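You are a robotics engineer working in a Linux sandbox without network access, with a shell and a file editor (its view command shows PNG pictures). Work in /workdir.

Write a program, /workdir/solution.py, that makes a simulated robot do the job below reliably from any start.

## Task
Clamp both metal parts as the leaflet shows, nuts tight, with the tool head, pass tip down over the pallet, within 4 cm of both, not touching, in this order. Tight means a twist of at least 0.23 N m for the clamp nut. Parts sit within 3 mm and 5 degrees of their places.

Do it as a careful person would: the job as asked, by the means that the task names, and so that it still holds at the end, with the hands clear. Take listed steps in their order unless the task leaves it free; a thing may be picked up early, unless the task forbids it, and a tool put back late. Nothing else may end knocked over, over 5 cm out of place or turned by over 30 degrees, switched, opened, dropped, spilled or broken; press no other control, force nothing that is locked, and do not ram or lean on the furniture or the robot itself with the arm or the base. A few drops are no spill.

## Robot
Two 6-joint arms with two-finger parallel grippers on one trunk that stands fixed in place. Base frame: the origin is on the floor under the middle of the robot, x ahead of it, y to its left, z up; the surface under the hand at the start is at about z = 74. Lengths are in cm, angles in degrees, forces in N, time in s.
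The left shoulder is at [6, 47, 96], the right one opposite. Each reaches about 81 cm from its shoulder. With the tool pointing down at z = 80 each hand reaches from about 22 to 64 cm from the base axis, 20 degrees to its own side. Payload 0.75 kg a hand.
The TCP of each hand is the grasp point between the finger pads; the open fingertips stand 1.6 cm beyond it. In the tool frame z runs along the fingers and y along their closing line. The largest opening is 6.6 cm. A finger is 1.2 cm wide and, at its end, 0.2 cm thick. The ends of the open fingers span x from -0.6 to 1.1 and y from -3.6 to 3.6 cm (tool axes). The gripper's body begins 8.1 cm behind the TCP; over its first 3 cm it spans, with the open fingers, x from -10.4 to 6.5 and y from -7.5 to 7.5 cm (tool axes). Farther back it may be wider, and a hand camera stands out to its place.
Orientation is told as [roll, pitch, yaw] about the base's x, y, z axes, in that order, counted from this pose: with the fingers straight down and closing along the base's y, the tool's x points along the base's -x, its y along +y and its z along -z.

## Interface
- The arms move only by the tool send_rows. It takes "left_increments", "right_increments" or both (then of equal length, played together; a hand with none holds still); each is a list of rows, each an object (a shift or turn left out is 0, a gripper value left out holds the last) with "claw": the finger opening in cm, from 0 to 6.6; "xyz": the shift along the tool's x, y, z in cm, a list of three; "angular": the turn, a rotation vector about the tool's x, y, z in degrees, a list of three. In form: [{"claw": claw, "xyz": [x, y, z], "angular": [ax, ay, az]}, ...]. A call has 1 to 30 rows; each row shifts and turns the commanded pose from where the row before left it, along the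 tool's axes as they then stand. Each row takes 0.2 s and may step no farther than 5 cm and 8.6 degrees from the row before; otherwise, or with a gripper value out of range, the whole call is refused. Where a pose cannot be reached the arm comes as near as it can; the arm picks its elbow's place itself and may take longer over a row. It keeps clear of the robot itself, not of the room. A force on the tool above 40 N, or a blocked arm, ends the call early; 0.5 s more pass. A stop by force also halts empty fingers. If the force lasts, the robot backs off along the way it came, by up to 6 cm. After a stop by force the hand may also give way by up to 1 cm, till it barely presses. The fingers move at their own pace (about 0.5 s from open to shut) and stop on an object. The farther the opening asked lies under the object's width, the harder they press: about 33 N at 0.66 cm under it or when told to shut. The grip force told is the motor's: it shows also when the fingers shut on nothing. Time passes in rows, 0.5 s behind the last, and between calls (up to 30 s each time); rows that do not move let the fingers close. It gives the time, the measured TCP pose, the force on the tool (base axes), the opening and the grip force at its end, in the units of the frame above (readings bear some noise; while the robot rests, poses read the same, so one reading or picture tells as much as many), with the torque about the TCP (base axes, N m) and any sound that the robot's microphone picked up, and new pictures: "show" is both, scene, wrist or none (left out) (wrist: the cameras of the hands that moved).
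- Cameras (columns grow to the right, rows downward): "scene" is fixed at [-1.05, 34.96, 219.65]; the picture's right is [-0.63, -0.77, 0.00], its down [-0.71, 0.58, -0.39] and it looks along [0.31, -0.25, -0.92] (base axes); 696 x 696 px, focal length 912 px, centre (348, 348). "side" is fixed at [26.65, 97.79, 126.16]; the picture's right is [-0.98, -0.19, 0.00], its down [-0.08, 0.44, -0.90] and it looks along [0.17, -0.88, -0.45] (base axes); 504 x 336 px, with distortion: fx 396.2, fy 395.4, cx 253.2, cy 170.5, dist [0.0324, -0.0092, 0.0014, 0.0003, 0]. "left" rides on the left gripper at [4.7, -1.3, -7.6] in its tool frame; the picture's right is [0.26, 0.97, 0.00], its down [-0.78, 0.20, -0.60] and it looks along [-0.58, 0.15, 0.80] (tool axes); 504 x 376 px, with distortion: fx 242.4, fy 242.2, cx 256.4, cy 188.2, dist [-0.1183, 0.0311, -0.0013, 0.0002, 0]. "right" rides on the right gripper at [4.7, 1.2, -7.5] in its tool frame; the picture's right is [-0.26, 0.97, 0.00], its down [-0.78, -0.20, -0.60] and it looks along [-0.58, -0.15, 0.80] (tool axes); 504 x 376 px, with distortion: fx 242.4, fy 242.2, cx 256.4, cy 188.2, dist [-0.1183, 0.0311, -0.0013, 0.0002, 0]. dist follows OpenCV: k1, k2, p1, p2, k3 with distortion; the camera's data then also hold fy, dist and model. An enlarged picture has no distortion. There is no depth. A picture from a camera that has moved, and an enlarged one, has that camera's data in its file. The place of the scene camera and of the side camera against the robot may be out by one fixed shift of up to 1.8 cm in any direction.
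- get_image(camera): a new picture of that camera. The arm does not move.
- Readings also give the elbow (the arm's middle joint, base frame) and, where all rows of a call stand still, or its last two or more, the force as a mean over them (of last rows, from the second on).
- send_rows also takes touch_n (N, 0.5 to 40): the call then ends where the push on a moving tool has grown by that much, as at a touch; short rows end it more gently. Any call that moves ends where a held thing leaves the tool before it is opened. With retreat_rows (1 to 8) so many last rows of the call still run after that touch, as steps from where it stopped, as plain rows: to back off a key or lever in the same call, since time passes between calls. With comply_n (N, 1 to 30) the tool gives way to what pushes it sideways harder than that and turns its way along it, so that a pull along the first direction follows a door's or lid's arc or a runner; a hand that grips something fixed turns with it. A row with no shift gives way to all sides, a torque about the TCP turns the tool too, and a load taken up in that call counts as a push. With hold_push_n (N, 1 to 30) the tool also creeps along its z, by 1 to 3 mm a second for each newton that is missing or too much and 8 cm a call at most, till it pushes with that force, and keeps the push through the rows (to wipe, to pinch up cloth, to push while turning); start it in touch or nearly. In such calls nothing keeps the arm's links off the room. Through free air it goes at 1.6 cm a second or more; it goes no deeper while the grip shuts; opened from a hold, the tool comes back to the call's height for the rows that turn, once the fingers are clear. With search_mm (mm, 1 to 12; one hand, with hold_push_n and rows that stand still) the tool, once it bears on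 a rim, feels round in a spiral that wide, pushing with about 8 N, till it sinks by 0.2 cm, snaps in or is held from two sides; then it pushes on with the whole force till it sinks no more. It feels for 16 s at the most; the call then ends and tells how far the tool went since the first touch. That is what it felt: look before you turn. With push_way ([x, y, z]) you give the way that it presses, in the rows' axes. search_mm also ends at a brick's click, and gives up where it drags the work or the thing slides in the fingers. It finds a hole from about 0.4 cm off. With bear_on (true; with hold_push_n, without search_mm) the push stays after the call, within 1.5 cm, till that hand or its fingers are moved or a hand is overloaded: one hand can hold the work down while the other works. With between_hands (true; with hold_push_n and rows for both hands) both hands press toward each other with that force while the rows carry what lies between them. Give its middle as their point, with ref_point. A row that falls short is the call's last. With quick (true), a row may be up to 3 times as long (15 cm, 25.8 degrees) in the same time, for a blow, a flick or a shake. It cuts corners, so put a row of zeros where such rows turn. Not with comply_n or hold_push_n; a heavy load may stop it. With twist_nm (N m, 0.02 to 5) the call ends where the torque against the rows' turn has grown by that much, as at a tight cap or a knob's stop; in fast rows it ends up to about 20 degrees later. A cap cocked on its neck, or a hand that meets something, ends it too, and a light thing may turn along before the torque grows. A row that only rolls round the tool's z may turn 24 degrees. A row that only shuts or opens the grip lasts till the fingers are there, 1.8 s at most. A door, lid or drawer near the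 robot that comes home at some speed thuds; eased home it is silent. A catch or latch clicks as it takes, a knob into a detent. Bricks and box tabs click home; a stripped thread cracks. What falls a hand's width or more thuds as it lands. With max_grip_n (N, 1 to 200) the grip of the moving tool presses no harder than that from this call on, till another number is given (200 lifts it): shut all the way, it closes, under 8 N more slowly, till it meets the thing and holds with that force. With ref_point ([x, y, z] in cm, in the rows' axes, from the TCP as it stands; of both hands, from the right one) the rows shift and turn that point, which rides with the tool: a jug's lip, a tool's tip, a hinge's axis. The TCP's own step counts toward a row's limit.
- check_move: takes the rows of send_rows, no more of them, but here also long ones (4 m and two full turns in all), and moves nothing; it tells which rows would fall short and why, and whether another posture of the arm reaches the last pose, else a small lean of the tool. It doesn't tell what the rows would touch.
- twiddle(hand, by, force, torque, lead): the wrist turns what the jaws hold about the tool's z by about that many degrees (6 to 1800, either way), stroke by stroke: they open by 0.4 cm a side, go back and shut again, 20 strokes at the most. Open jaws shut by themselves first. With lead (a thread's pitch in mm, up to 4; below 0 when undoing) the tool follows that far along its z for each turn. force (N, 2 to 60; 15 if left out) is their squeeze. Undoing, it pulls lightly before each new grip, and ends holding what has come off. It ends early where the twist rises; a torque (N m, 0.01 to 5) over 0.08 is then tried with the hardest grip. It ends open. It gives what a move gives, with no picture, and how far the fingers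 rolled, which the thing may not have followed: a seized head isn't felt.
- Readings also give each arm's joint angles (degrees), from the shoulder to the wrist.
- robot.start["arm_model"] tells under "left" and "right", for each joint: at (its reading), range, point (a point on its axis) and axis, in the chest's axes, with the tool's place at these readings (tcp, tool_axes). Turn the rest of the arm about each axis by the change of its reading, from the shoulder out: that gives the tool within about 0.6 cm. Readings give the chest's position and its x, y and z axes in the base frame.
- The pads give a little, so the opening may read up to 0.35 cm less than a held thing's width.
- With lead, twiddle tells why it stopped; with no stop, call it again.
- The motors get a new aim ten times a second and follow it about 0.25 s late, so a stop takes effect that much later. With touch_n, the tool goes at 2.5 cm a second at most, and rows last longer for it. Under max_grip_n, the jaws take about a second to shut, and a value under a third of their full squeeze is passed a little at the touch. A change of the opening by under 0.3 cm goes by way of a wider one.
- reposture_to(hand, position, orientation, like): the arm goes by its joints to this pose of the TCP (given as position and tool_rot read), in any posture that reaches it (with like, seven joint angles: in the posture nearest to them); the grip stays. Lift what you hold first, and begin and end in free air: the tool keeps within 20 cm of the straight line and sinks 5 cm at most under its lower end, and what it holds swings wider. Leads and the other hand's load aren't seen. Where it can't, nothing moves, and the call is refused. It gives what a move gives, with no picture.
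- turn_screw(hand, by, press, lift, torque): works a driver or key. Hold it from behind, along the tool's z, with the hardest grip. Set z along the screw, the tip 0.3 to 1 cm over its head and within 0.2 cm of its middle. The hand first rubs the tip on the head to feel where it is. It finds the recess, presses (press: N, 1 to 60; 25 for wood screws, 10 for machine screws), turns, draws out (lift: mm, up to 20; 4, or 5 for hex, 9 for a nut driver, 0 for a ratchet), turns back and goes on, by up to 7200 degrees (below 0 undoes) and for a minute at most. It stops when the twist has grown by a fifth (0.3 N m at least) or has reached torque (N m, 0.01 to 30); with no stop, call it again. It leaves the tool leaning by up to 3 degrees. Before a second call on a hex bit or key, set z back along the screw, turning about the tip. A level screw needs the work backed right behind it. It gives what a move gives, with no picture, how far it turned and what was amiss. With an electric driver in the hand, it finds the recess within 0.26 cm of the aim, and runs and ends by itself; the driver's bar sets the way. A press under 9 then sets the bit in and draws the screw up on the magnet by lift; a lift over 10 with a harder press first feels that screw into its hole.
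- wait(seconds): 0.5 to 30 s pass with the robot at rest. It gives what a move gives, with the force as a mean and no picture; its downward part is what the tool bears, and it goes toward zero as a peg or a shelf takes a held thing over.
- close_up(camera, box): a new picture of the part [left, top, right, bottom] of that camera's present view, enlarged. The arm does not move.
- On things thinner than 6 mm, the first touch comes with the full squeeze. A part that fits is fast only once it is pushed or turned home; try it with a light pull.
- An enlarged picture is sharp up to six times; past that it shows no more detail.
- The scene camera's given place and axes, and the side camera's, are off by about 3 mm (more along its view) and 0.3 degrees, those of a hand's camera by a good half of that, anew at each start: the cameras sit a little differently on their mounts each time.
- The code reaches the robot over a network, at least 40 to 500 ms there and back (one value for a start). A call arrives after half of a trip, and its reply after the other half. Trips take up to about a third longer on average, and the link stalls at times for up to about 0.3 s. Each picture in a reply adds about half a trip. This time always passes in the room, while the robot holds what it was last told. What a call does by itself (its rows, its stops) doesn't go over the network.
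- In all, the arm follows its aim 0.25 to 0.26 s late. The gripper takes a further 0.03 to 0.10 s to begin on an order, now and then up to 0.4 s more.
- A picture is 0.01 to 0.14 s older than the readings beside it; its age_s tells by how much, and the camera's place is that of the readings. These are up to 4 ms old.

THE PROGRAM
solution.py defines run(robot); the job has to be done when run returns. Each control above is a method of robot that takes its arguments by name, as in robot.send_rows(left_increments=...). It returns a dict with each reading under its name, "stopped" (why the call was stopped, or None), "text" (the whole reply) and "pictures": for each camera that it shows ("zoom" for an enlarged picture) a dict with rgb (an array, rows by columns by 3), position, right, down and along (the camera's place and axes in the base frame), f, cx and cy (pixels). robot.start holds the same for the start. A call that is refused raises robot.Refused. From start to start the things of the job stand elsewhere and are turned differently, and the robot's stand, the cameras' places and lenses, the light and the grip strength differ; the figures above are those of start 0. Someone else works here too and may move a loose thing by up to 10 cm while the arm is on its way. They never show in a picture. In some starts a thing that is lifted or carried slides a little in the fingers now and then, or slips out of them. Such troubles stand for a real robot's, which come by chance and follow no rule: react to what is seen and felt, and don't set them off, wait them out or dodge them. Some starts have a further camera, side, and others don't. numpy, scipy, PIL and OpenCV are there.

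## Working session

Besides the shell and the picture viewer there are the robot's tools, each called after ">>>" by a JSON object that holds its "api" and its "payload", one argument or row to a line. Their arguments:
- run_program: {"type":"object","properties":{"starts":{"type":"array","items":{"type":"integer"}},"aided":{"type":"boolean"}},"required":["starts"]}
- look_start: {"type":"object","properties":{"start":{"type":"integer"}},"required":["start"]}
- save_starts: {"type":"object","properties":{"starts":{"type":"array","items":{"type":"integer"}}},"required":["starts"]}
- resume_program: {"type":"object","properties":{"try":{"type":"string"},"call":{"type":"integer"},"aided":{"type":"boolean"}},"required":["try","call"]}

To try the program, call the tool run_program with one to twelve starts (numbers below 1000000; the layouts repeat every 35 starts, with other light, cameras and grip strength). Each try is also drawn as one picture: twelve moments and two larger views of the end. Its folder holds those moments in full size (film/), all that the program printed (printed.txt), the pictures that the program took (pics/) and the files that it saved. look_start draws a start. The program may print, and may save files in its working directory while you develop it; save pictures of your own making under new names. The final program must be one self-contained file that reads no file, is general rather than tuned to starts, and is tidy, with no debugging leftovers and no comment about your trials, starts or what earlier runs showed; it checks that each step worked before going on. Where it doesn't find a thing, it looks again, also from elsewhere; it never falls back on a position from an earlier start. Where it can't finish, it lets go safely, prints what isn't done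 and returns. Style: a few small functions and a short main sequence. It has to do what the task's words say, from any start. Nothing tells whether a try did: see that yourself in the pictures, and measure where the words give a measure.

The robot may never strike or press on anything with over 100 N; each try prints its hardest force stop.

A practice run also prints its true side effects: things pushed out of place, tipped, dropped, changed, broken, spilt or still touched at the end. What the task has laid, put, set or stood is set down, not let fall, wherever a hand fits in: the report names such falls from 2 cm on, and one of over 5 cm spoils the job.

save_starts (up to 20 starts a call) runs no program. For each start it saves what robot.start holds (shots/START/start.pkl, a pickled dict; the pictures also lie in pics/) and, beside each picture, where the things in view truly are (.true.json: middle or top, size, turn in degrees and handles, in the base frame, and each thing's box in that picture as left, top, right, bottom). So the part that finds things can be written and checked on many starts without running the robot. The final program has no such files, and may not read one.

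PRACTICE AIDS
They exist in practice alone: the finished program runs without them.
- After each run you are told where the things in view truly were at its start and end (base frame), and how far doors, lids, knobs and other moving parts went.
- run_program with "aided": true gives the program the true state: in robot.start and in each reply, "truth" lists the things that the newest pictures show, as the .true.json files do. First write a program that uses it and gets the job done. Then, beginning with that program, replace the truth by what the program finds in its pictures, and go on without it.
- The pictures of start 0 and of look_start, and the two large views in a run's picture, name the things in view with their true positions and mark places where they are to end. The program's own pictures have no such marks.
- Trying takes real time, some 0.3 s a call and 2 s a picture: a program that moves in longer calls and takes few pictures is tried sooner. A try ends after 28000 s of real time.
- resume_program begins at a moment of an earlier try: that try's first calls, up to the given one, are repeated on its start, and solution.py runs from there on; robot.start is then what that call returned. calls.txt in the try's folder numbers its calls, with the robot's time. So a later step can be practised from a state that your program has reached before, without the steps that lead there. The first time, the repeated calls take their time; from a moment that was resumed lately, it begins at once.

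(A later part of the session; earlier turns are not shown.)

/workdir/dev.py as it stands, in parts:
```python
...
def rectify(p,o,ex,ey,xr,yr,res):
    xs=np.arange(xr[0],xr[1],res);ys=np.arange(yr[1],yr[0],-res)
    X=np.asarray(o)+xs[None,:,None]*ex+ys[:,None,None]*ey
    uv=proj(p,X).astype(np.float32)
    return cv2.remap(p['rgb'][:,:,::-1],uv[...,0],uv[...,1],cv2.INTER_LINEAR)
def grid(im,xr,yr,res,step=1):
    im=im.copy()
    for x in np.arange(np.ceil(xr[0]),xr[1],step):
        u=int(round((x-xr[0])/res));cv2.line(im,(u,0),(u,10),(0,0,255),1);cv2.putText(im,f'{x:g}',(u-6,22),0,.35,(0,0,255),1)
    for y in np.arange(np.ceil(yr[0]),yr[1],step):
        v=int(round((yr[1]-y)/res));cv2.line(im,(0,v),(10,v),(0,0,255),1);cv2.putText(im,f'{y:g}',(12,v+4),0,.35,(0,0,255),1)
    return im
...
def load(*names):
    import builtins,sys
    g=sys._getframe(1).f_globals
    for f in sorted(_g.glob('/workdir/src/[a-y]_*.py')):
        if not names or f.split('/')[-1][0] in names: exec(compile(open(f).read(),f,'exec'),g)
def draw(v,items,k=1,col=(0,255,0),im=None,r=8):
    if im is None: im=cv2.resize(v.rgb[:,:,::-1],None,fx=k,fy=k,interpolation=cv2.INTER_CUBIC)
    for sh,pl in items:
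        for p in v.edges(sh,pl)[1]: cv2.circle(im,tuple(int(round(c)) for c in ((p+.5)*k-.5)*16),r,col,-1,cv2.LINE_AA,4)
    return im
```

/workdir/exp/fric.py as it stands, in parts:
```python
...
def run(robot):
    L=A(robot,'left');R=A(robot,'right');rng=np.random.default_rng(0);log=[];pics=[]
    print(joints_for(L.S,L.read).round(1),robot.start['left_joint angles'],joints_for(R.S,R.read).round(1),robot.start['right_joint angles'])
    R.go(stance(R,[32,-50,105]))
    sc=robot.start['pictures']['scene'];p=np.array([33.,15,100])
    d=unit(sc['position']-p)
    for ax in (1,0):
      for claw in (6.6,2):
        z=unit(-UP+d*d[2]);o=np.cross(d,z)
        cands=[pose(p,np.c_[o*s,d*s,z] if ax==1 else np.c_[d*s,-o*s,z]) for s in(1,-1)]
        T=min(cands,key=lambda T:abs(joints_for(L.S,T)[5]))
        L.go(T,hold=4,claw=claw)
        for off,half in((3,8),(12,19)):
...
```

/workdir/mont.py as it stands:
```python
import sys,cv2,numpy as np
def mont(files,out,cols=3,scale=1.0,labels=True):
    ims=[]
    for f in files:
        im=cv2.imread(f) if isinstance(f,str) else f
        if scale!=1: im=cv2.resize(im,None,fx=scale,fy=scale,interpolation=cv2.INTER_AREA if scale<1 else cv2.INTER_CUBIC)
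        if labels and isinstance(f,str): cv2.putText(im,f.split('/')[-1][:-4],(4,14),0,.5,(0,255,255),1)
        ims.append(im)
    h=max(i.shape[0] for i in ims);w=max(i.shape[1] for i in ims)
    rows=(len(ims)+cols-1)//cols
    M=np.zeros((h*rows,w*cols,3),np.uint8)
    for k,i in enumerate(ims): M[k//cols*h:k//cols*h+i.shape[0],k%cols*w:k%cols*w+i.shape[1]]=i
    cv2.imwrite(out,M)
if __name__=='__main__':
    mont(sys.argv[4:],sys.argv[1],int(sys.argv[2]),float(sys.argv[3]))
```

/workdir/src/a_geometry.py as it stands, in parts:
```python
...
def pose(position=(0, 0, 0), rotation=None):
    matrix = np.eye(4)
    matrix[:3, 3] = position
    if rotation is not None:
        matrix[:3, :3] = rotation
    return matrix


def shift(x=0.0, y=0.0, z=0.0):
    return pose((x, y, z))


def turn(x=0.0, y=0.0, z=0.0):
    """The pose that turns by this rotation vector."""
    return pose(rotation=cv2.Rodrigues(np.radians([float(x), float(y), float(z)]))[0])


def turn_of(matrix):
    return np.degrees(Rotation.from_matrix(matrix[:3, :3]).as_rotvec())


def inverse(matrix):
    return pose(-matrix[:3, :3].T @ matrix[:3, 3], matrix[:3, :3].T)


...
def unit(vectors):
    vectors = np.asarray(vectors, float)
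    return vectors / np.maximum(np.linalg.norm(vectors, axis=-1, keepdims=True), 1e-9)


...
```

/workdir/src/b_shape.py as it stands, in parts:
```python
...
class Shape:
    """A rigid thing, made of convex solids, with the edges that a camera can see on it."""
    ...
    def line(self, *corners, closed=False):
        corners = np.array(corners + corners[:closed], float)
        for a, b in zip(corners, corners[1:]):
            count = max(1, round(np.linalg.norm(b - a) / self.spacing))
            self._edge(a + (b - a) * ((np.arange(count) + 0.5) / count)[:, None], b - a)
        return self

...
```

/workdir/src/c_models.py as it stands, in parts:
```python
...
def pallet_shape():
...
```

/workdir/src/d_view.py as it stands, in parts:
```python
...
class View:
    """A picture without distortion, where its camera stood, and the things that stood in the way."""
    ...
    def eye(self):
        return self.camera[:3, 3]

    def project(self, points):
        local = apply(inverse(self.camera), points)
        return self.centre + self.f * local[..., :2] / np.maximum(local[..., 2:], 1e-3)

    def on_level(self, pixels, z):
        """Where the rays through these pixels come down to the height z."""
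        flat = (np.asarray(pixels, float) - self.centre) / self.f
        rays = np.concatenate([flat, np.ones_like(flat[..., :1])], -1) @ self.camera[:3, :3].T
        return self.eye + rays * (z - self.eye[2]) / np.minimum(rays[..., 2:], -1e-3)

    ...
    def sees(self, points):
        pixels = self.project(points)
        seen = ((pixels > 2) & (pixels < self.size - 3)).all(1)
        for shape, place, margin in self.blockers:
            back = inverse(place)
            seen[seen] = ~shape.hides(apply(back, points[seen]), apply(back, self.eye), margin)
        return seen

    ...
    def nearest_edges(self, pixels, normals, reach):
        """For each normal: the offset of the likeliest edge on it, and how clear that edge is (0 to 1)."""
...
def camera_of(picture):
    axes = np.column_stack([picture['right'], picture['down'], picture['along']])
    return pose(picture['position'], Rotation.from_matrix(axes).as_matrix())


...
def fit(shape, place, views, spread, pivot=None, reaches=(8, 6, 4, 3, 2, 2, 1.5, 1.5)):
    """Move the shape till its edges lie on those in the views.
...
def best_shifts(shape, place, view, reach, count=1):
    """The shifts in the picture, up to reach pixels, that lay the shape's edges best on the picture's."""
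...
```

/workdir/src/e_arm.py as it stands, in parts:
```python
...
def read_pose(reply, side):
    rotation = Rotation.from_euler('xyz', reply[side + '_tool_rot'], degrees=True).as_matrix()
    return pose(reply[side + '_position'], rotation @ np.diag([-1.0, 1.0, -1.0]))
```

```bash
cd /workdir; cat > /tmp/a.py <<'E'
from dev import *
load()
np.set_printoptions(linewidth=200,suppress=True,precision=2)
for s in (13,2,0):
    pics,own,log=pickle.load(open(f'runs/005_start{s}/d.pkl','rb'))
    for k in range(0,48,8):
        L=log[k:k+8];row=''
        for j in range(6):
            X=[];Y=[]
            for h,b,q0,q1,m,hold in L:
                if abs(m[j]-b[j])>.35: X.append([1,np.sign(m[j]-b[j])]);Y.append(q1[j]-m[j])
            X=np.array(X);Y=np.array(Y)
            if len(Y)>2 and len(set(X[:,1]))>1:
                c=np.linalg.lstsq(X,Y,rcond=None)[0];row+=f'| {c[0]:5.2f} {c[1]:4.2f} ~{np.std(Y-X@c):.2f} '
            else: row+='|      --        '
        print(s,L[0][0][0],row)
pics,own,log=pickle.load(open(f'runs/005_start2/d.pkl','rb'))
for h,b,q0,q1,m,hold in log[:8]: print(hold,q1-b,q1-m)
ims=[]
pics=pickle.load(open(f'runs/005_start13/d.pkl','rb'))[0]
for ax,claw,off,T,p in pics:
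    if (ax,claw,off) in((1,6.6,3),(0,6.6,3),(0,2,3),(1,6.6,12),(0,6.6,12)):
        ex=T[:3,0] if ax==1 else T[:3,1]
        xr,yr,res=((-7,7),(-3,11),.028) if off==3 else ((-16,16),(-4,28),.064)
        im=rectify(p,T[:3,3],ex,-T[:3,2],xr,yr,res);im=(255*(im/255)**.5).astype(np.uint8)
        st=1 if off==3 else 2
        for z in np.arange(yr[0],yr[1],st): im[int(round((yr[1]-z)/res))%len(im),::6]=(0,0,255)
        for x in np.arange(xr[0],xr[1],st): im[::6,int(round((x-xr[0])/res))%im.shape[1]]=(0,0,255)
        ims.append(grid(im,xr,yr,res,st))
mont(ims,'view/a.png',3)
E
python3 - < /tmp/a.py
```

```text
13 l | -0.07 0.21 ~0.07 | -0.79 1.26 ~0.12 |  0.17 0.57 ~0.23 | -0.11 0.18 ~0.09 | -0.10 0.34 ~0.14 | -0.02 0.16 ~0.15 
13 l | -0.04 0.26 ~0.10 | -0.14 1.00 ~0.23 | -0.05 0.31 ~0.27 |  0.10 0.21 ~0.10 |  0.09 0.21 ~0.18 | -0.06 0.16 ~0.13 
13 l |  0.06 0.11 ~0.08 | -0.66 1.26 ~0.01 |  0.25 0.43 ~0.24 | -0.26 0.21 ~0.10 | -0.20 0.21 ~0.24 |  0.08 0.14 ~0.22 
13 r |  0.00 0.22 ~0.11 | -0.84 1.20 ~0.14 |  0.41 0.32 ~0.17 |  0.13 0.16 ~0.05 | -0.36 0.29 ~0.07 | -0.01 0.12 ~0.15 
13 r | -0.03 0.29 ~0.09 |  0.02 0.90 ~0.10 | -0.07 0.35 ~0.08 | -0.38 0.16 ~0.10 |  0.05 0.27 ~0.15 |  0.16 0.09 ~0.13 
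13 r | -0.23 0.18 ~0.15 | -0.45 1.22 ~0.09 | -0.34 0.35 ~0.05 |  0.17 0.03 ~0.26 |  0.01 0.18 ~0.12 | -0.41 0.14 ~0.29 
2 l | -0.13 0.09 ~0.18 | -0.54 1.21 ~0.22 |  0.06 0.41 ~0.25 | -0.11 0.27 ~0.04 | -0.12 0.16 ~0.24 |  0.00 0.24 ~0.15 
2 l | -0.33 0.19 ~0.12 |  0.04 0.84 ~0.21 | -0.08 0.42 ~0.07 |  0.20 0.29 ~0.15 |  0.18 0.29 ~0.34 | -0.25 0.27 ~0.25 
2 l | -0.15 0.13 ~0.10 |      --        |  0.10 0.26 ~0.21 | -0.05 0.06 ~0.05 | -0.24 0.14 ~0.17 | -0.14 0.20 ~0.18 
2 r | -0.03 0.26 ~0.14 | -0.47 1.24 ~0.10 |  0.15 0.34 ~0.14 | -0.08 0.15 ~0.17 | -0.07 0.22 ~0.31 |  0.02 0.30 ~0.17 
2 r |  0.24 0.18 ~0.17 | -0.10 0.92 ~0.07 | -0.09 0.32 ~0.14 | -0.51 0.09 ~0.16 |  0.19 0.24 ~0.10 |  0.53 0.08 ~0.10 
2 r | -0.28 0.20 ~0.15 | -0.48 1.11 ~0.10 |  0.13 0.18 ~0.12 |  0.03 0.20 ~0.26 | -0.16 0.16 ~0.16 | -0.25 0.16 ~0.32 
0 l | 12.99 -0.97 ~0.84 | -2.06 -1.91 ~0.58 |  5.36 -1.77 ~1.85 | -43.79 -1.26 ~1.57 | -31.66 -0.38 ~1.47 | 61.39 -0.52 ~1.58 
0 l | 43.76 -0.59 ~1.54 | -8.46 -2.32 ~1.68 | 11.18 -1.19 ~1.25 | -31.22 -1.78 ~2.26 | -43.52 -2.42 ~2.69 | 98.81 -1.63 ~1.59 
0 l | 15.25 -0.99 ~1.22 | -1.00 -2.83 ~0.18 |  5.82 -0.21 ~3.14 | -64.95 -0.64 ~1.57 | -46.87 -0.28 ~1.38 | 64.25 -2.21 ~2.80 
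0 r | -0.02 0.16 ~0.01 | -0.58 1.19 ~0.14 |  0.09 0.38 ~0.09 |  0.23 0.13 ~0.10 | -0.10 0.14 ~0.15 | -0.03 0.12 ~0.14 
0 r |  0.06 0.18 ~0.04 | -0.05 0.82 ~0.04 | -0.05 0.49 ~0.09 | -0.22 0.14 ~0.08 |  0.01 0.21 ~0.17 |  0.22 0.17 ~0.13 
0 r | -0.02 0.07 ~0.06 | -0.49 1.25 ~0.11 | -0.16 0.57 ~0.14 |  0.24 -0.01 ~0.24 | -0.07 0.27 ~0.13 | -0.14 0.12 ~0.37 
0 [ 0.39  2.54  1.78 -1.77 -1.72 -0.95] [ 0.09  0.95  0.08 -0.36 -0.12 -0.4 ]
1 [ 1.69 -0.53 -3.64  1.72  3.51 -0.39] [-0.21 -0.66 -0.42  0.14  0.18 -0.21]
0 [-2.68 -2.59 -0.26 -1.96 -2.79 -1.07] [-0.34 -1.91 -0.05 -0.39 -0.34 -0.31]
1 [1.81 0.71 0.92 2.75 1.99 2.78] [-0.17  0.3   1.03  0.2  -0.42  0.05]
0 [-2.75 -2.13  2.5  -0.05 -2.66  0.2 ] [-0.26 -1.97  0.91 -0.26 -0.52  0.11]
1 [ 0.26  1.3  -1.8  -2.44  2.38 -0.52] [ 0.14  0.67 -0.27 -0.45  0.35 -0.14]
0 [ 2.41 -1.95  1.92 -0.77 -0.94 -1.02] [ 0.28 -1.59  0.36 -0.32 -0.12 -0.09]
1 [-0.86  1.23  0.95  0.25  0.7   2.44] [-0.05  0.79  0.52 -0.07  0.05  0.44]
```

View /workdir/view/a.png

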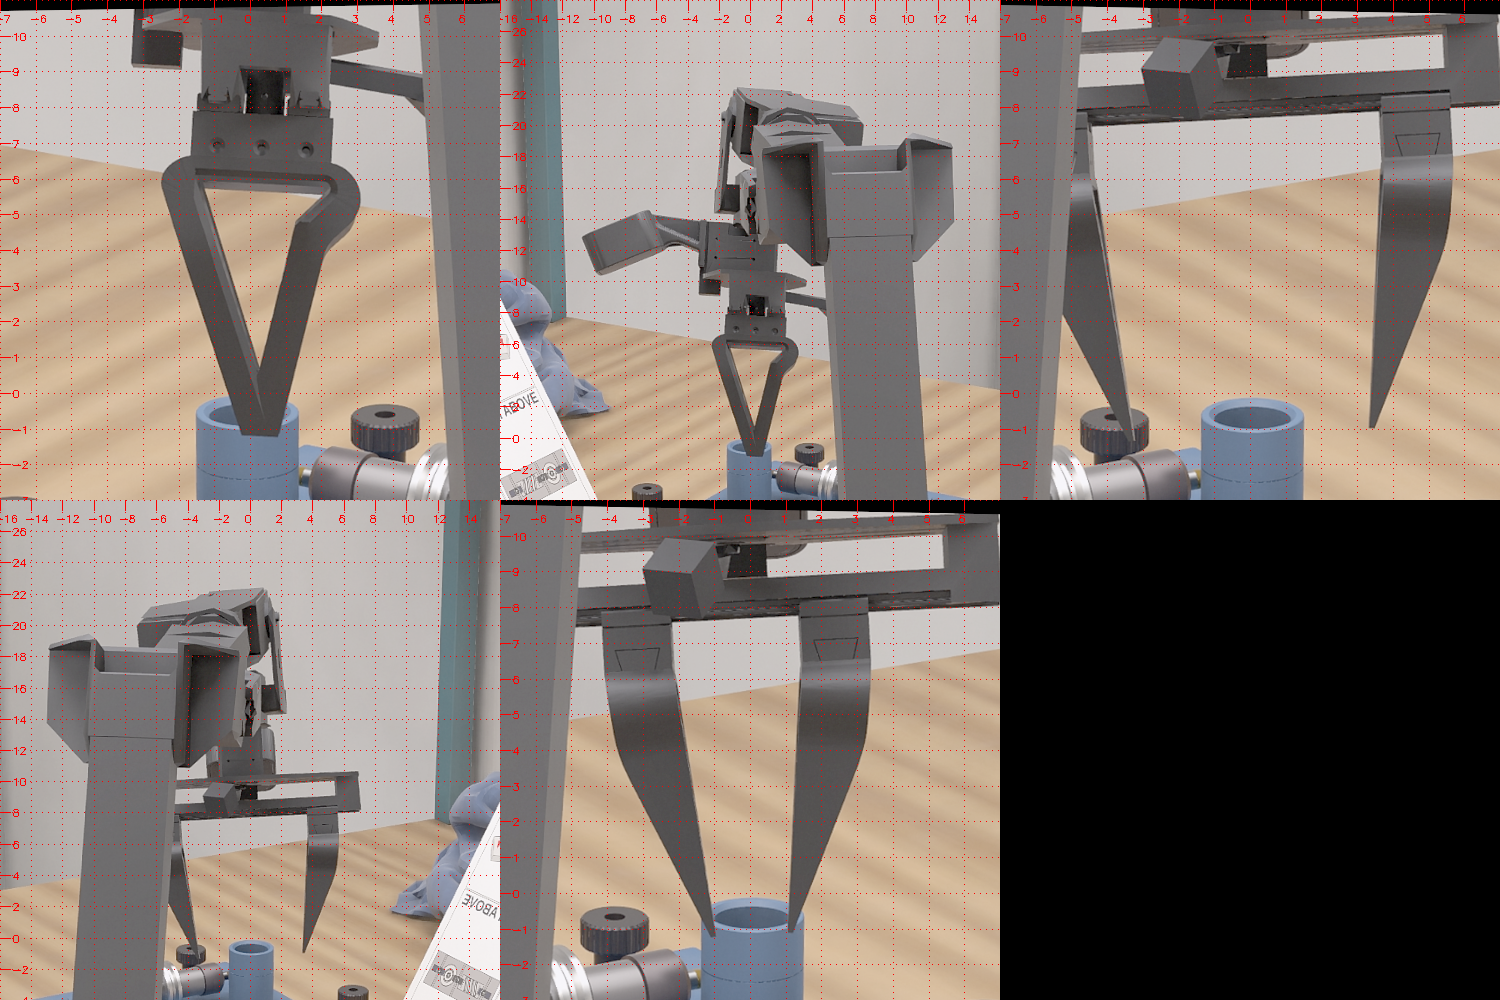

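```bash
cd /workdir
cat > /tmp/a.py <<'E'
from dev import *
load()
np.set_printoptions(linewidth=200,suppress=True,precision=3)
pics,own,log=pickle.load(open(f'runs/005_start2/d.pkl','rb'))
def finger(s):
    sh=Shape(.2)
    pts=[(x,s*y,z) for xs,ys,z in (((-.55,.55),(0,.2),1.6),((-2.2,1.8),(.4,2.35),-3.6),((-2.8,2.8),(.55,2.6),-5.3),((-2,2),(.7,2.6),-8.1)) for x in xs for y in ys]
    for x0,x1 in((-.55,-2.2),(.55,1.8)):
        sh.line((x0,0,1.6),(x1,.4*s,-3.6)).line((x0,.2*s,1.6),(x1,2.35*s,-3.6))
    sh.line((-.55,0,1.6),(.55,0,1.6),(.55,.2*s,1.6))
    return sh
ims=[]
for h,o,p in own:
    T=read_pose(o,h);cam=camera_of(p);m=inverse(T)@cam
    g=o[h+'_grip_width']
    if p['f']>300: print(h,g,m[:3,3],turn_of(m))
    v=View(p,m)
    if (h=='left' and p['f']>300 and g>1) or (p['f']<300 and 2<g<3):
        v.rgb=(255*(v.rgb/255)**.5).astype(np.uint8)
        ims.append(draw(v,[(finger(s),shift(y=s*g/2)) for s in(1,-1)]))
mont(ims,'view/a.png',3)
E
python3 - < /tmp/a.py
```

```text
left 6.6 [ 4.742 -1.211 -7.467] [-31.132 -23.951  72.496]
left 4.0 [ 4.732 -1.224 -7.455] [-31.208 -23.931  72.489]
left 2.39 [ 4.762 -1.195 -7.454] [-31.203 -23.974  72.448]
left 1.21 [ 4.782 -1.215 -7.464] [-31.192 -24.027  72.412]
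left 0.0 [ 4.779 -1.238 -7.47 ] [-31.193 -23.971  72.453]
right 6.6 [ 4.702  1.176 -7.622] [-25.759 -33.365 100.831]
right 4.0 [ 4.713  1.184 -7.588] [-25.66  -33.336 100.794]
right 2.39 [ 4.74   1.171 -7.599] [-25.708 -33.292 100.822]
right 1.21 [ 4.737  1.192 -7.627] [-25.668 -33.362 100.835]
right 0.0 [ 4.735  1.17  -7.617] [-25.728 -33.297 100.766]
```

View /workdir/view/a.png

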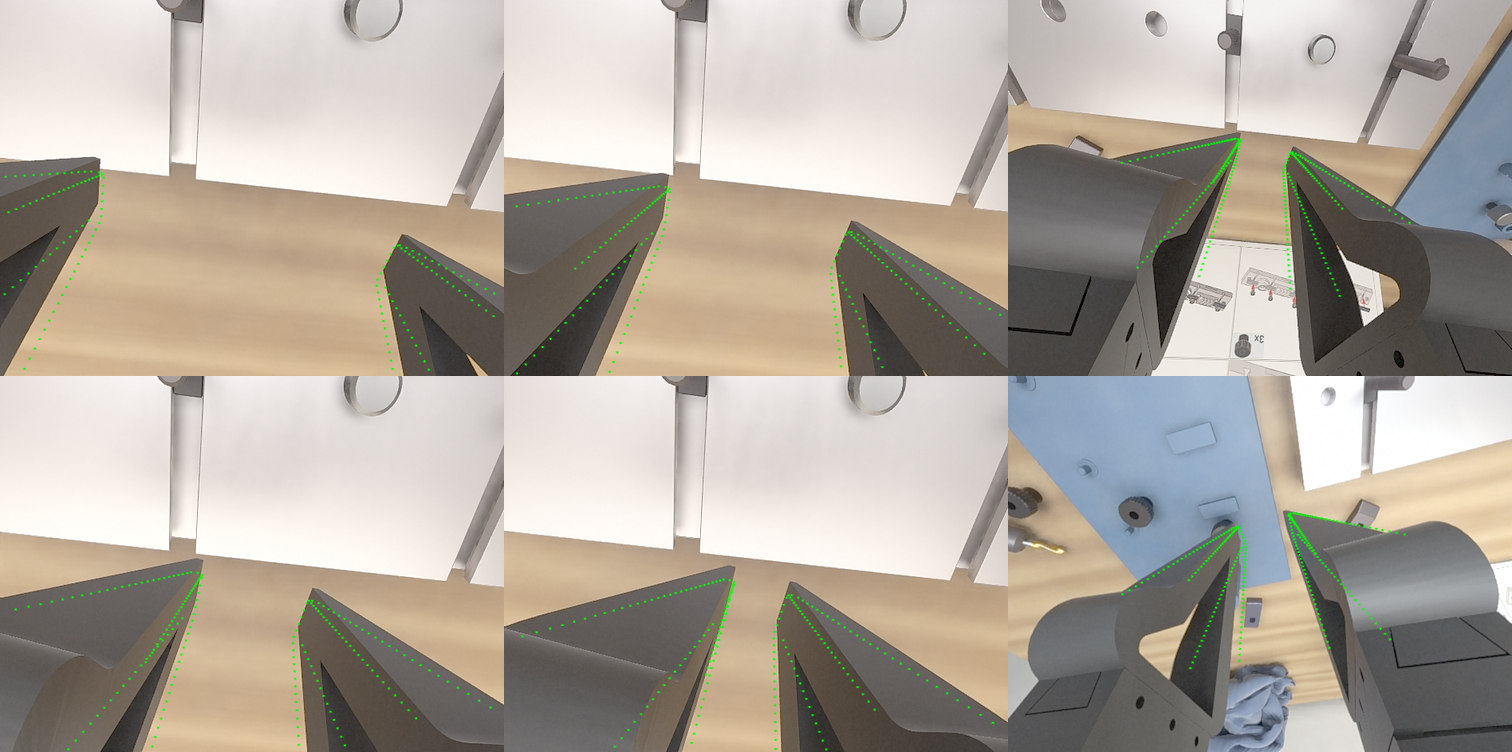

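```bash
cd /workdir; cat > /tmp/a.py <<'E'
from dev import *
load()
from scipy.optimize import least_squares
np.set_printoptions(linewidth=200,suppress=True,precision=3)
M={'left':[],'right':[]};tips=[]
for s in range(20):
    d=pickle.load(open(f'shots/{s}/start.pkl','rb'))
    for h in M:
        m=inverse(read_pose(d,h))@camera_of(d['pictures'][h]);M[h].append(np.r_[m[:3,3],turn_of(m)])
    tips.append(cv2.resize((255*(d['pictures']['left']['rgb'][100:140,150:190,::-1]/255)**.5).astype(np.uint8),None,fx=3,fy=3,interpolation=cv2.INTER_NEAREST))
for h in M: print(h,np.mean(M[h],0),np.std(M[h],0))
# edge lines of a finger: (x0,y0,z0)->(x1,y1,z1)
def lines(p):
    xa,xb,th,zt,sa,sb,si,so,sc=p;L=4.
    return [((xa,0,zt),(xa-sa*L,si*L,zt-L)),((xb,0,zt),(xb+sb*L,si*L,zt-L)),((xb,th,zt),(xb+sc*L,th+so*L,zt-L)),((xa,0,zt),(xb,0,zt)),((xb,0,zt),(xb,th,zt))]
def pts(p,s,g):
    P=[];Tn=[]
    for (a,b),n in zip(lines(p),(14,14,14,5,1)):
        a=np.array(a);b=np.array(b);t=(np.arange(n)+.5)/n
        P.append(a+(b-a)*t[:,None]);Tn.append(np.tile(unit(b-a),(n,1)))
    P=np.vstack(P);Tn=np.vstack(Tn)
    return P*[1,s,1]+[0,s*g/2,0],Tn*[1,s,1]
data=[]
for st in (13,2,0):
    for h,o,p in pickle.load(open(f'runs/005_start{st}/d.pkl','rb'))[1]:
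        if p['f']>300 and o[h+'_grip_width']>2 and not(st==0 and h=='left'):
            data.append((st,h,o[h+'_grip_width'],p))
keys=sorted({d[:2] for d in data});mean={h:np.mean(M[h],0) for h in M}
x=np.r_[-.3,.85,.15,1.6,.3,.3,.09,.42,.33,np.zeros(3*len(keys))]
views=[View(d[3],np.eye(4)) for d in data]
def cam(x,d):
    k=keys.index(d[:2]);m=mean[d[1]];return pose(m[:3]+x[9+3*k:12+3*k])@turn(*m[3:])
for reach in (8,6,4,3,2,2):
    obs=[]
    for d,v in zip(data,views):
        v.camera=cam(x,d)
        for s in(1,-1):
            P,T=pts(x[:9],s,d[2]);u=v.project(P);n=unit(v.project(P+.01*T)-u)[:,::-1]*(1,-1)
            o,c=v.nearest_edges(u,n,reach);obs.append((d,v,s,u+n*o[:,None],n,c*v.sees(P)))
    def res(x):
        r=[]
        for d,v,s,u,n,c in obs:
            v.camera=cam(x,d);r.append(((v.project(pts(x[:9],s,d[2])[0])-u)*n).sum(1)*c)
        return np.r_[np.concatenate(r),x[9:]*8]
    x=least_squares(res,x,loss='cauchy',f_scale=.7).x
print(x[:9],keys);print(x[9:].reshape(-1,3),np.median(np.abs(res(x))))
ims=[]
for d,v in list(zip(data,views))[3:6]:
    v.camera=cam(x,d);im=(255*(v.rgb[:,:,::-1]/255)**.5).astype(np.uint8).copy()
    for s in(1,-1):
        for q in v.project(pts(x[:9],s,d[2])[0]): cv2.circle(im,tuple(int(c) for c in q*16),10,(0,255,0),-1,cv2.LINE_AA,4)
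    ims.append(im)
top=np.hstack(tips[:12]);top=np.pad(top,((0,0),(0,1512-top.shape[1]),(0,0)))
cv2.imwrite('view/a.png',np.vstack([top,np.hstack(ims)]))
E
python3 - < /tmp/a.py
```

```text
left [  4.712  -1.251  -7.471 -31.168 -23.956  72.464] [0.025 0.037 0.02  0.062 0.061 0.064]
right [  4.727   1.252  -7.599 -25.667 -33.353 100.806] [0.046 0.058 0.018 0.056 0.059 0.057]
[  -0.125    0.907   88.591    1.502    0.362    0.303    0.1   -280.322    6.645] [(0, 'right'), (2, 'left'), (2, 'right'), (13, 'left'), (13, 'right')]
[[ 0.206 -0.019 -0.565]
 [ 0.015  0.092  0.044]
 [ 0.06  -0.027  0.083]
 [-0.081  0.055 -0.212]
 [-0.101 -0.116 -0.044]] 0.03317816578217398Traceback (most recent call last):
  File "<stdin>", line 51, in <module>
cv2.error: OpenCV(4.12.0) :-1: error: (-5:Bad argument) in function 'circle'
> Overload resolution failed:
>  - Can't parse 'center'. Sequence item with index 0 has a wrong type
>  - Can't parse 'center'. Sequence item with index 0 has a wrong type
```

View /workdir/view/a.png

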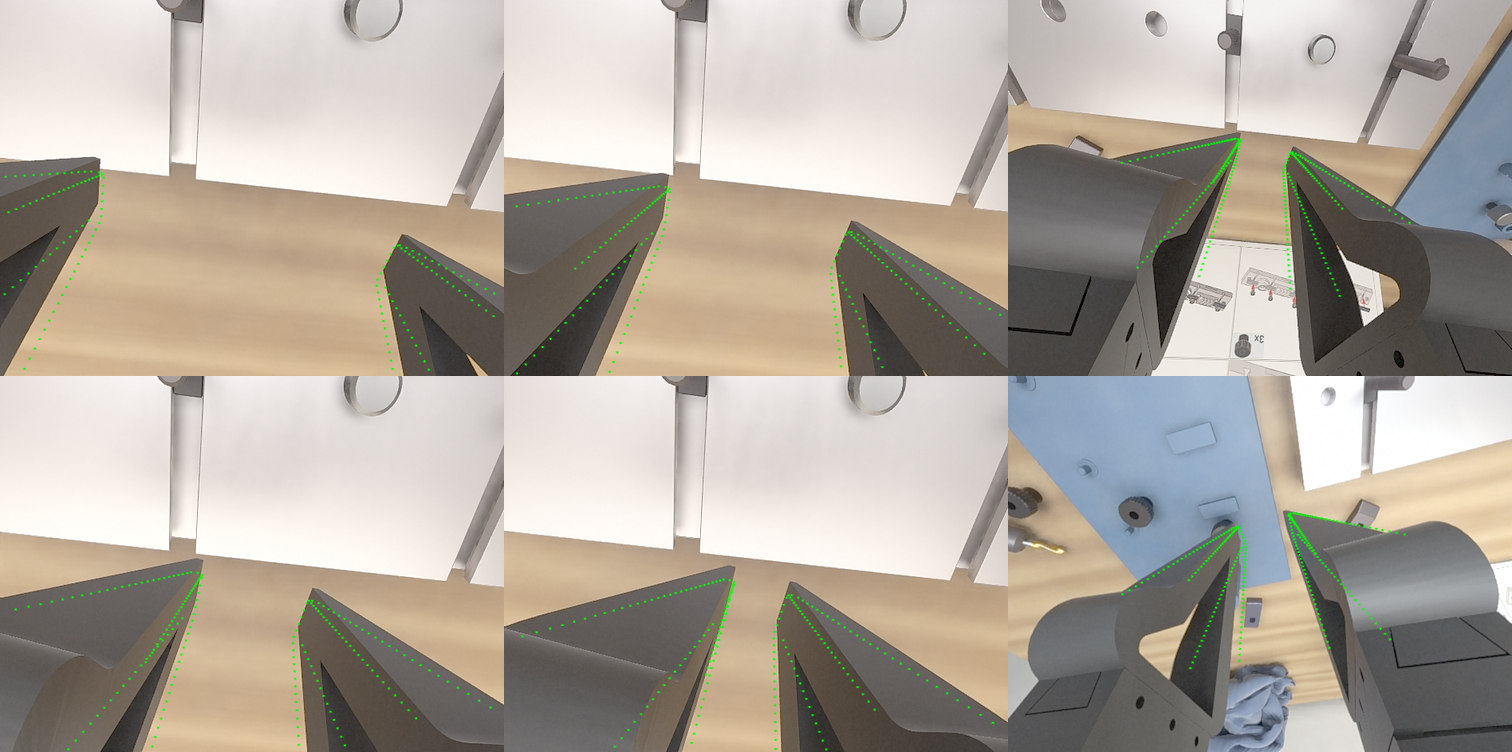

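```bash
cd /workdir; sed -i 's/return np.r_\[np.concatenate(r),x\[9:\]\*8\]/return np.r_[np.concatenate(r),x[9:]*3,(x[:9]-x0)*[3,3,10,60,10,10,10,10,10]]/; s/^views=/x0=x[:9].copy();views=/; s/for reach in (8,6,4,3,2,2):/for reach in (12,10,8,6,4,3,2,2):/; s/loss=.cauchy.,f_scale=.7/loss="cauchy",f_scale=reach*.35/' /tmp/a.py; python3 - < /tmp/a.py
```

```text
left [  4.712  -1.251  -7.471 -31.168 -23.956  72.464] [0.025 0.037 0.02  0.062 0.061 0.064]
right [  4.727   1.252  -7.599 -25.667 -33.353 100.806] [0.046 0.058 0.018 0.056 0.059 0.057]
[-0.203  0.818  0.303  1.6    0.36   0.306  0.1    0.572 -0.055] [(0, 'right'), (2, 'left'), (2, 'right'), (13, 'left'), (13, 'right')]
[[ 0.191 -0.079 -0.73 ]
 [-0.061  0.091  0.14 ]
 [ 0.172  0.153 -0.266]
 [-0.155  0.054 -0.114]
 [-0.177 -0.116  0.051]] 0.11701642219058514
```

View /workdir/view/a.png

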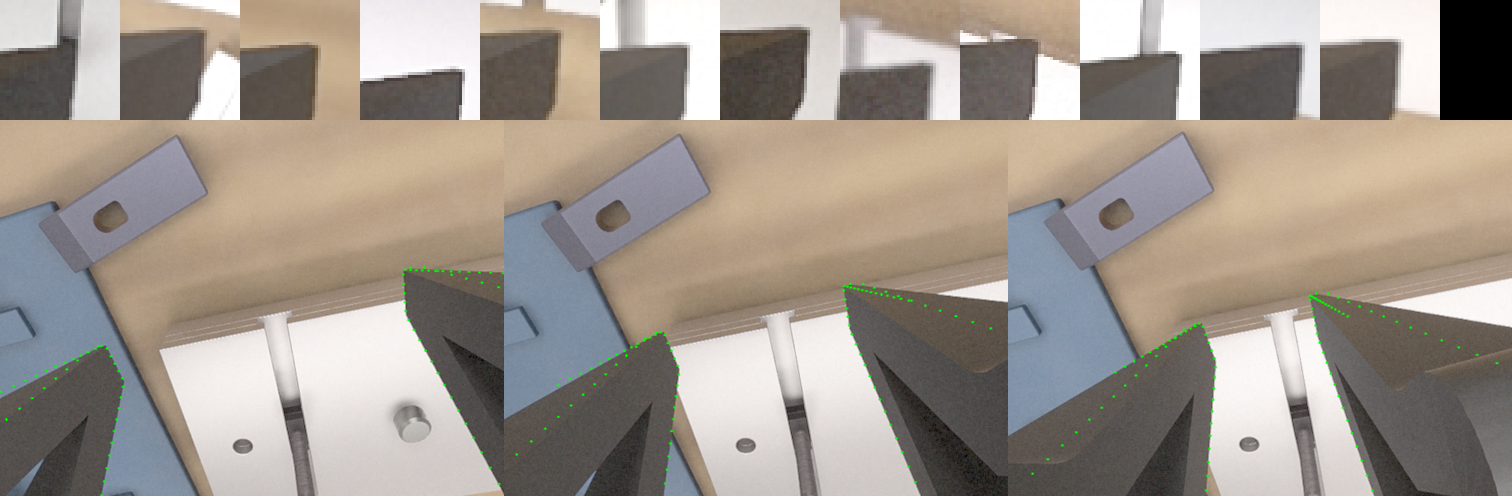

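```bash
cd /workdir; sed -i 's/\[3,3,10,60,10,10,10,10,10\]/[3,3,100,100,10,10,10,10,100]/; s/x=np.r_\[-.3,.85,.15,1.6,.3,.3,.09,.42,.33,/x=np.r_[-.22,.84,.17,1.6,.36,.3,.1,.42,.3,/; s/v.nearest_edges(u,n,reach);/v.nearest_edges(u,n,reach);c[14:28]=0;/' /tmp/a.py; sed -i 's/for d,v in list(zip(data,views))\[3:6\]/for d,v in [(data[i],views[i]) for i in (5,8,14)]/; s/np.vstack(\[top,np.hstack(ims)\])/np.hstack(ims)/' /tmp/a.py; python3 - < /tmp/a.py
```

```text
left [  4.712  -1.251  -7.471 -31.168 -23.956  72.464] [0.025 0.037 0.02  0.062 0.061 0.064]
right [  4.727   1.252  -7.599 -25.667 -33.353 100.806] [0.046 0.058 0.018 0.056 0.059 0.057]
[-0.129  0.868  0.168  1.6    0.357  0.3    0.098  0.448  0.195] [(0, 'right'), (2, 'left'), (2, 'right'), (13, 'left'), (13, 'right')]
[[-0.083 -0.298  0.155]
 [ 0.01   0.093  0.13 ]
 [ 0.24   0.151 -0.28 ]
 [-0.083  0.054 -0.12 ]
 [-0.101 -0.116  0.055]] 0.05273273662270464
```

View /workdir/view/a.png

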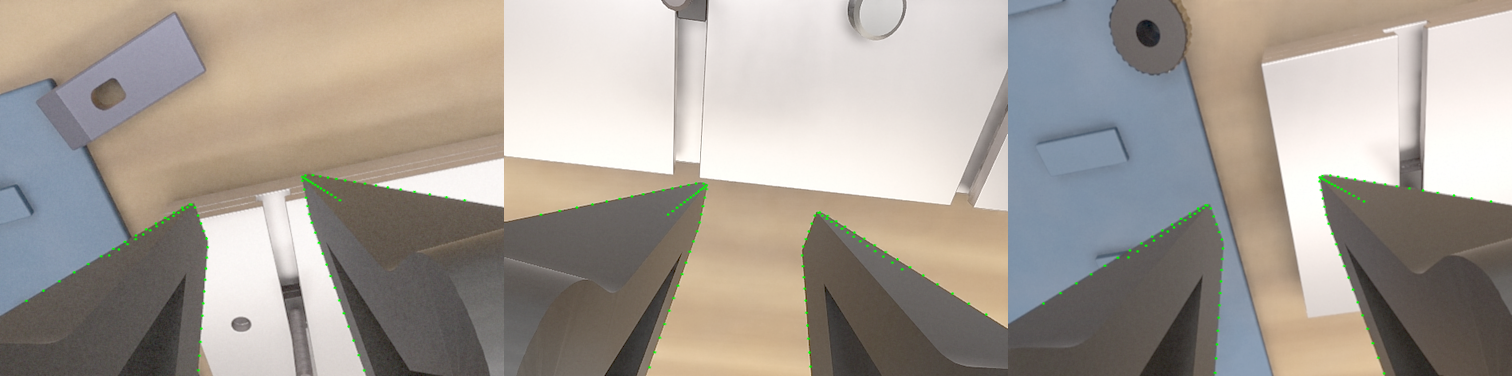

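```bash
cd /workdir
cat > /tmp/a.py <<'E'
from dev import *
load()
import json
P=pallet_shape();ims=[]
for s,name,z in ((14,'workpiece',74.8),(4,'clamp b',74.8),(16,'clamp b',74.8),(17,'leaflet',0)):
    d=pickle.load(open(f'shots/{s}/start.pkl','rb'));p=d['pictures']['scene'];th=json.load(open(f'shots/{s}/pics/000_scene.true.json'))['things']
    t=th[0];T=pose([*t['centre'][:2],74])@turn(z=t['yaw']);v=View(p,camera_of(p))
    sc,dd=best_shifts(P,T,v,16)[0];T1=pose(v.camera[:3,:2]@dd*np.linalg.norm(T[:3,3]-v.eye)/v.f)@T
    f=fit(P,T1,[v],[2,2,1,.3,.3,1]);q=dict(p);q['position']=p['position']+T[:3,3]-f.place[:3,3]
    if z:
        t=[t for t in th if name in t['name']][0];a=np.radians(t['yaw']);ex=np.array([np.cos(a),np.sin(a),0]);ey=np.array([-ex[1],ex[0],0])
        ims.append(grid(rectify(q,[*t['centre'][:2],z],ex,ey,(-11,11),(-16,18),.055),(-11,11),(-16,18),.055,2))
    else:
        v.camera=pose(q['position']-p['position'])@v.camera
        print(v.on_level([[889-696,300],[1101-696,232]],74).round(2))
        for zz in (99,100,100.6): print(zz,v.on_level([[820-696,152],[1082-696,74]],zz).round(2))
for s in range(20):
    for f in glob.glob(f'shots/{s}/pics/*.true.json') if 0 else []: pass
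print([t for t in json.load(open('shots/2/pics/000_scene.true.json'))['things']+json.load(open('shots/2/pics/000_left.true.json'))['things']+json.load(open('shots/2/pics/000_side.true.json'))['things']+json.load(open('shots/2/pics/000_right.true.json'))['things'] if t['name']=='leaflet'][:1])
mont(ims,'view/a.png',3)
E
python3 - < /tmp/a.py
```

```text
[[ 68.87  19.89  74.  ]
 [ 69.06 -21.98  74.  ]]
99 [[ 84.86  20.25  99.  ]
 [ 85.1  -22.32  99.  ]]
100 [[ 84.12  20.08 100.  ]
 [ 84.36 -21.99 100.  ]]
100.6 [[ 83.68  19.97 100.6 ]
 [ 83.92 -21.79 100.6 ]]
[{'name': 'leaflet', 'centre': [68.0, 13.3, 87.3], 'size': [42.0, 19.3, 26.5], 'yaw': -92.0, 'tilt': 0, 'foot_top_z': [74.0, 100.5], 'box': [84, 117, 338, 390]}]
```

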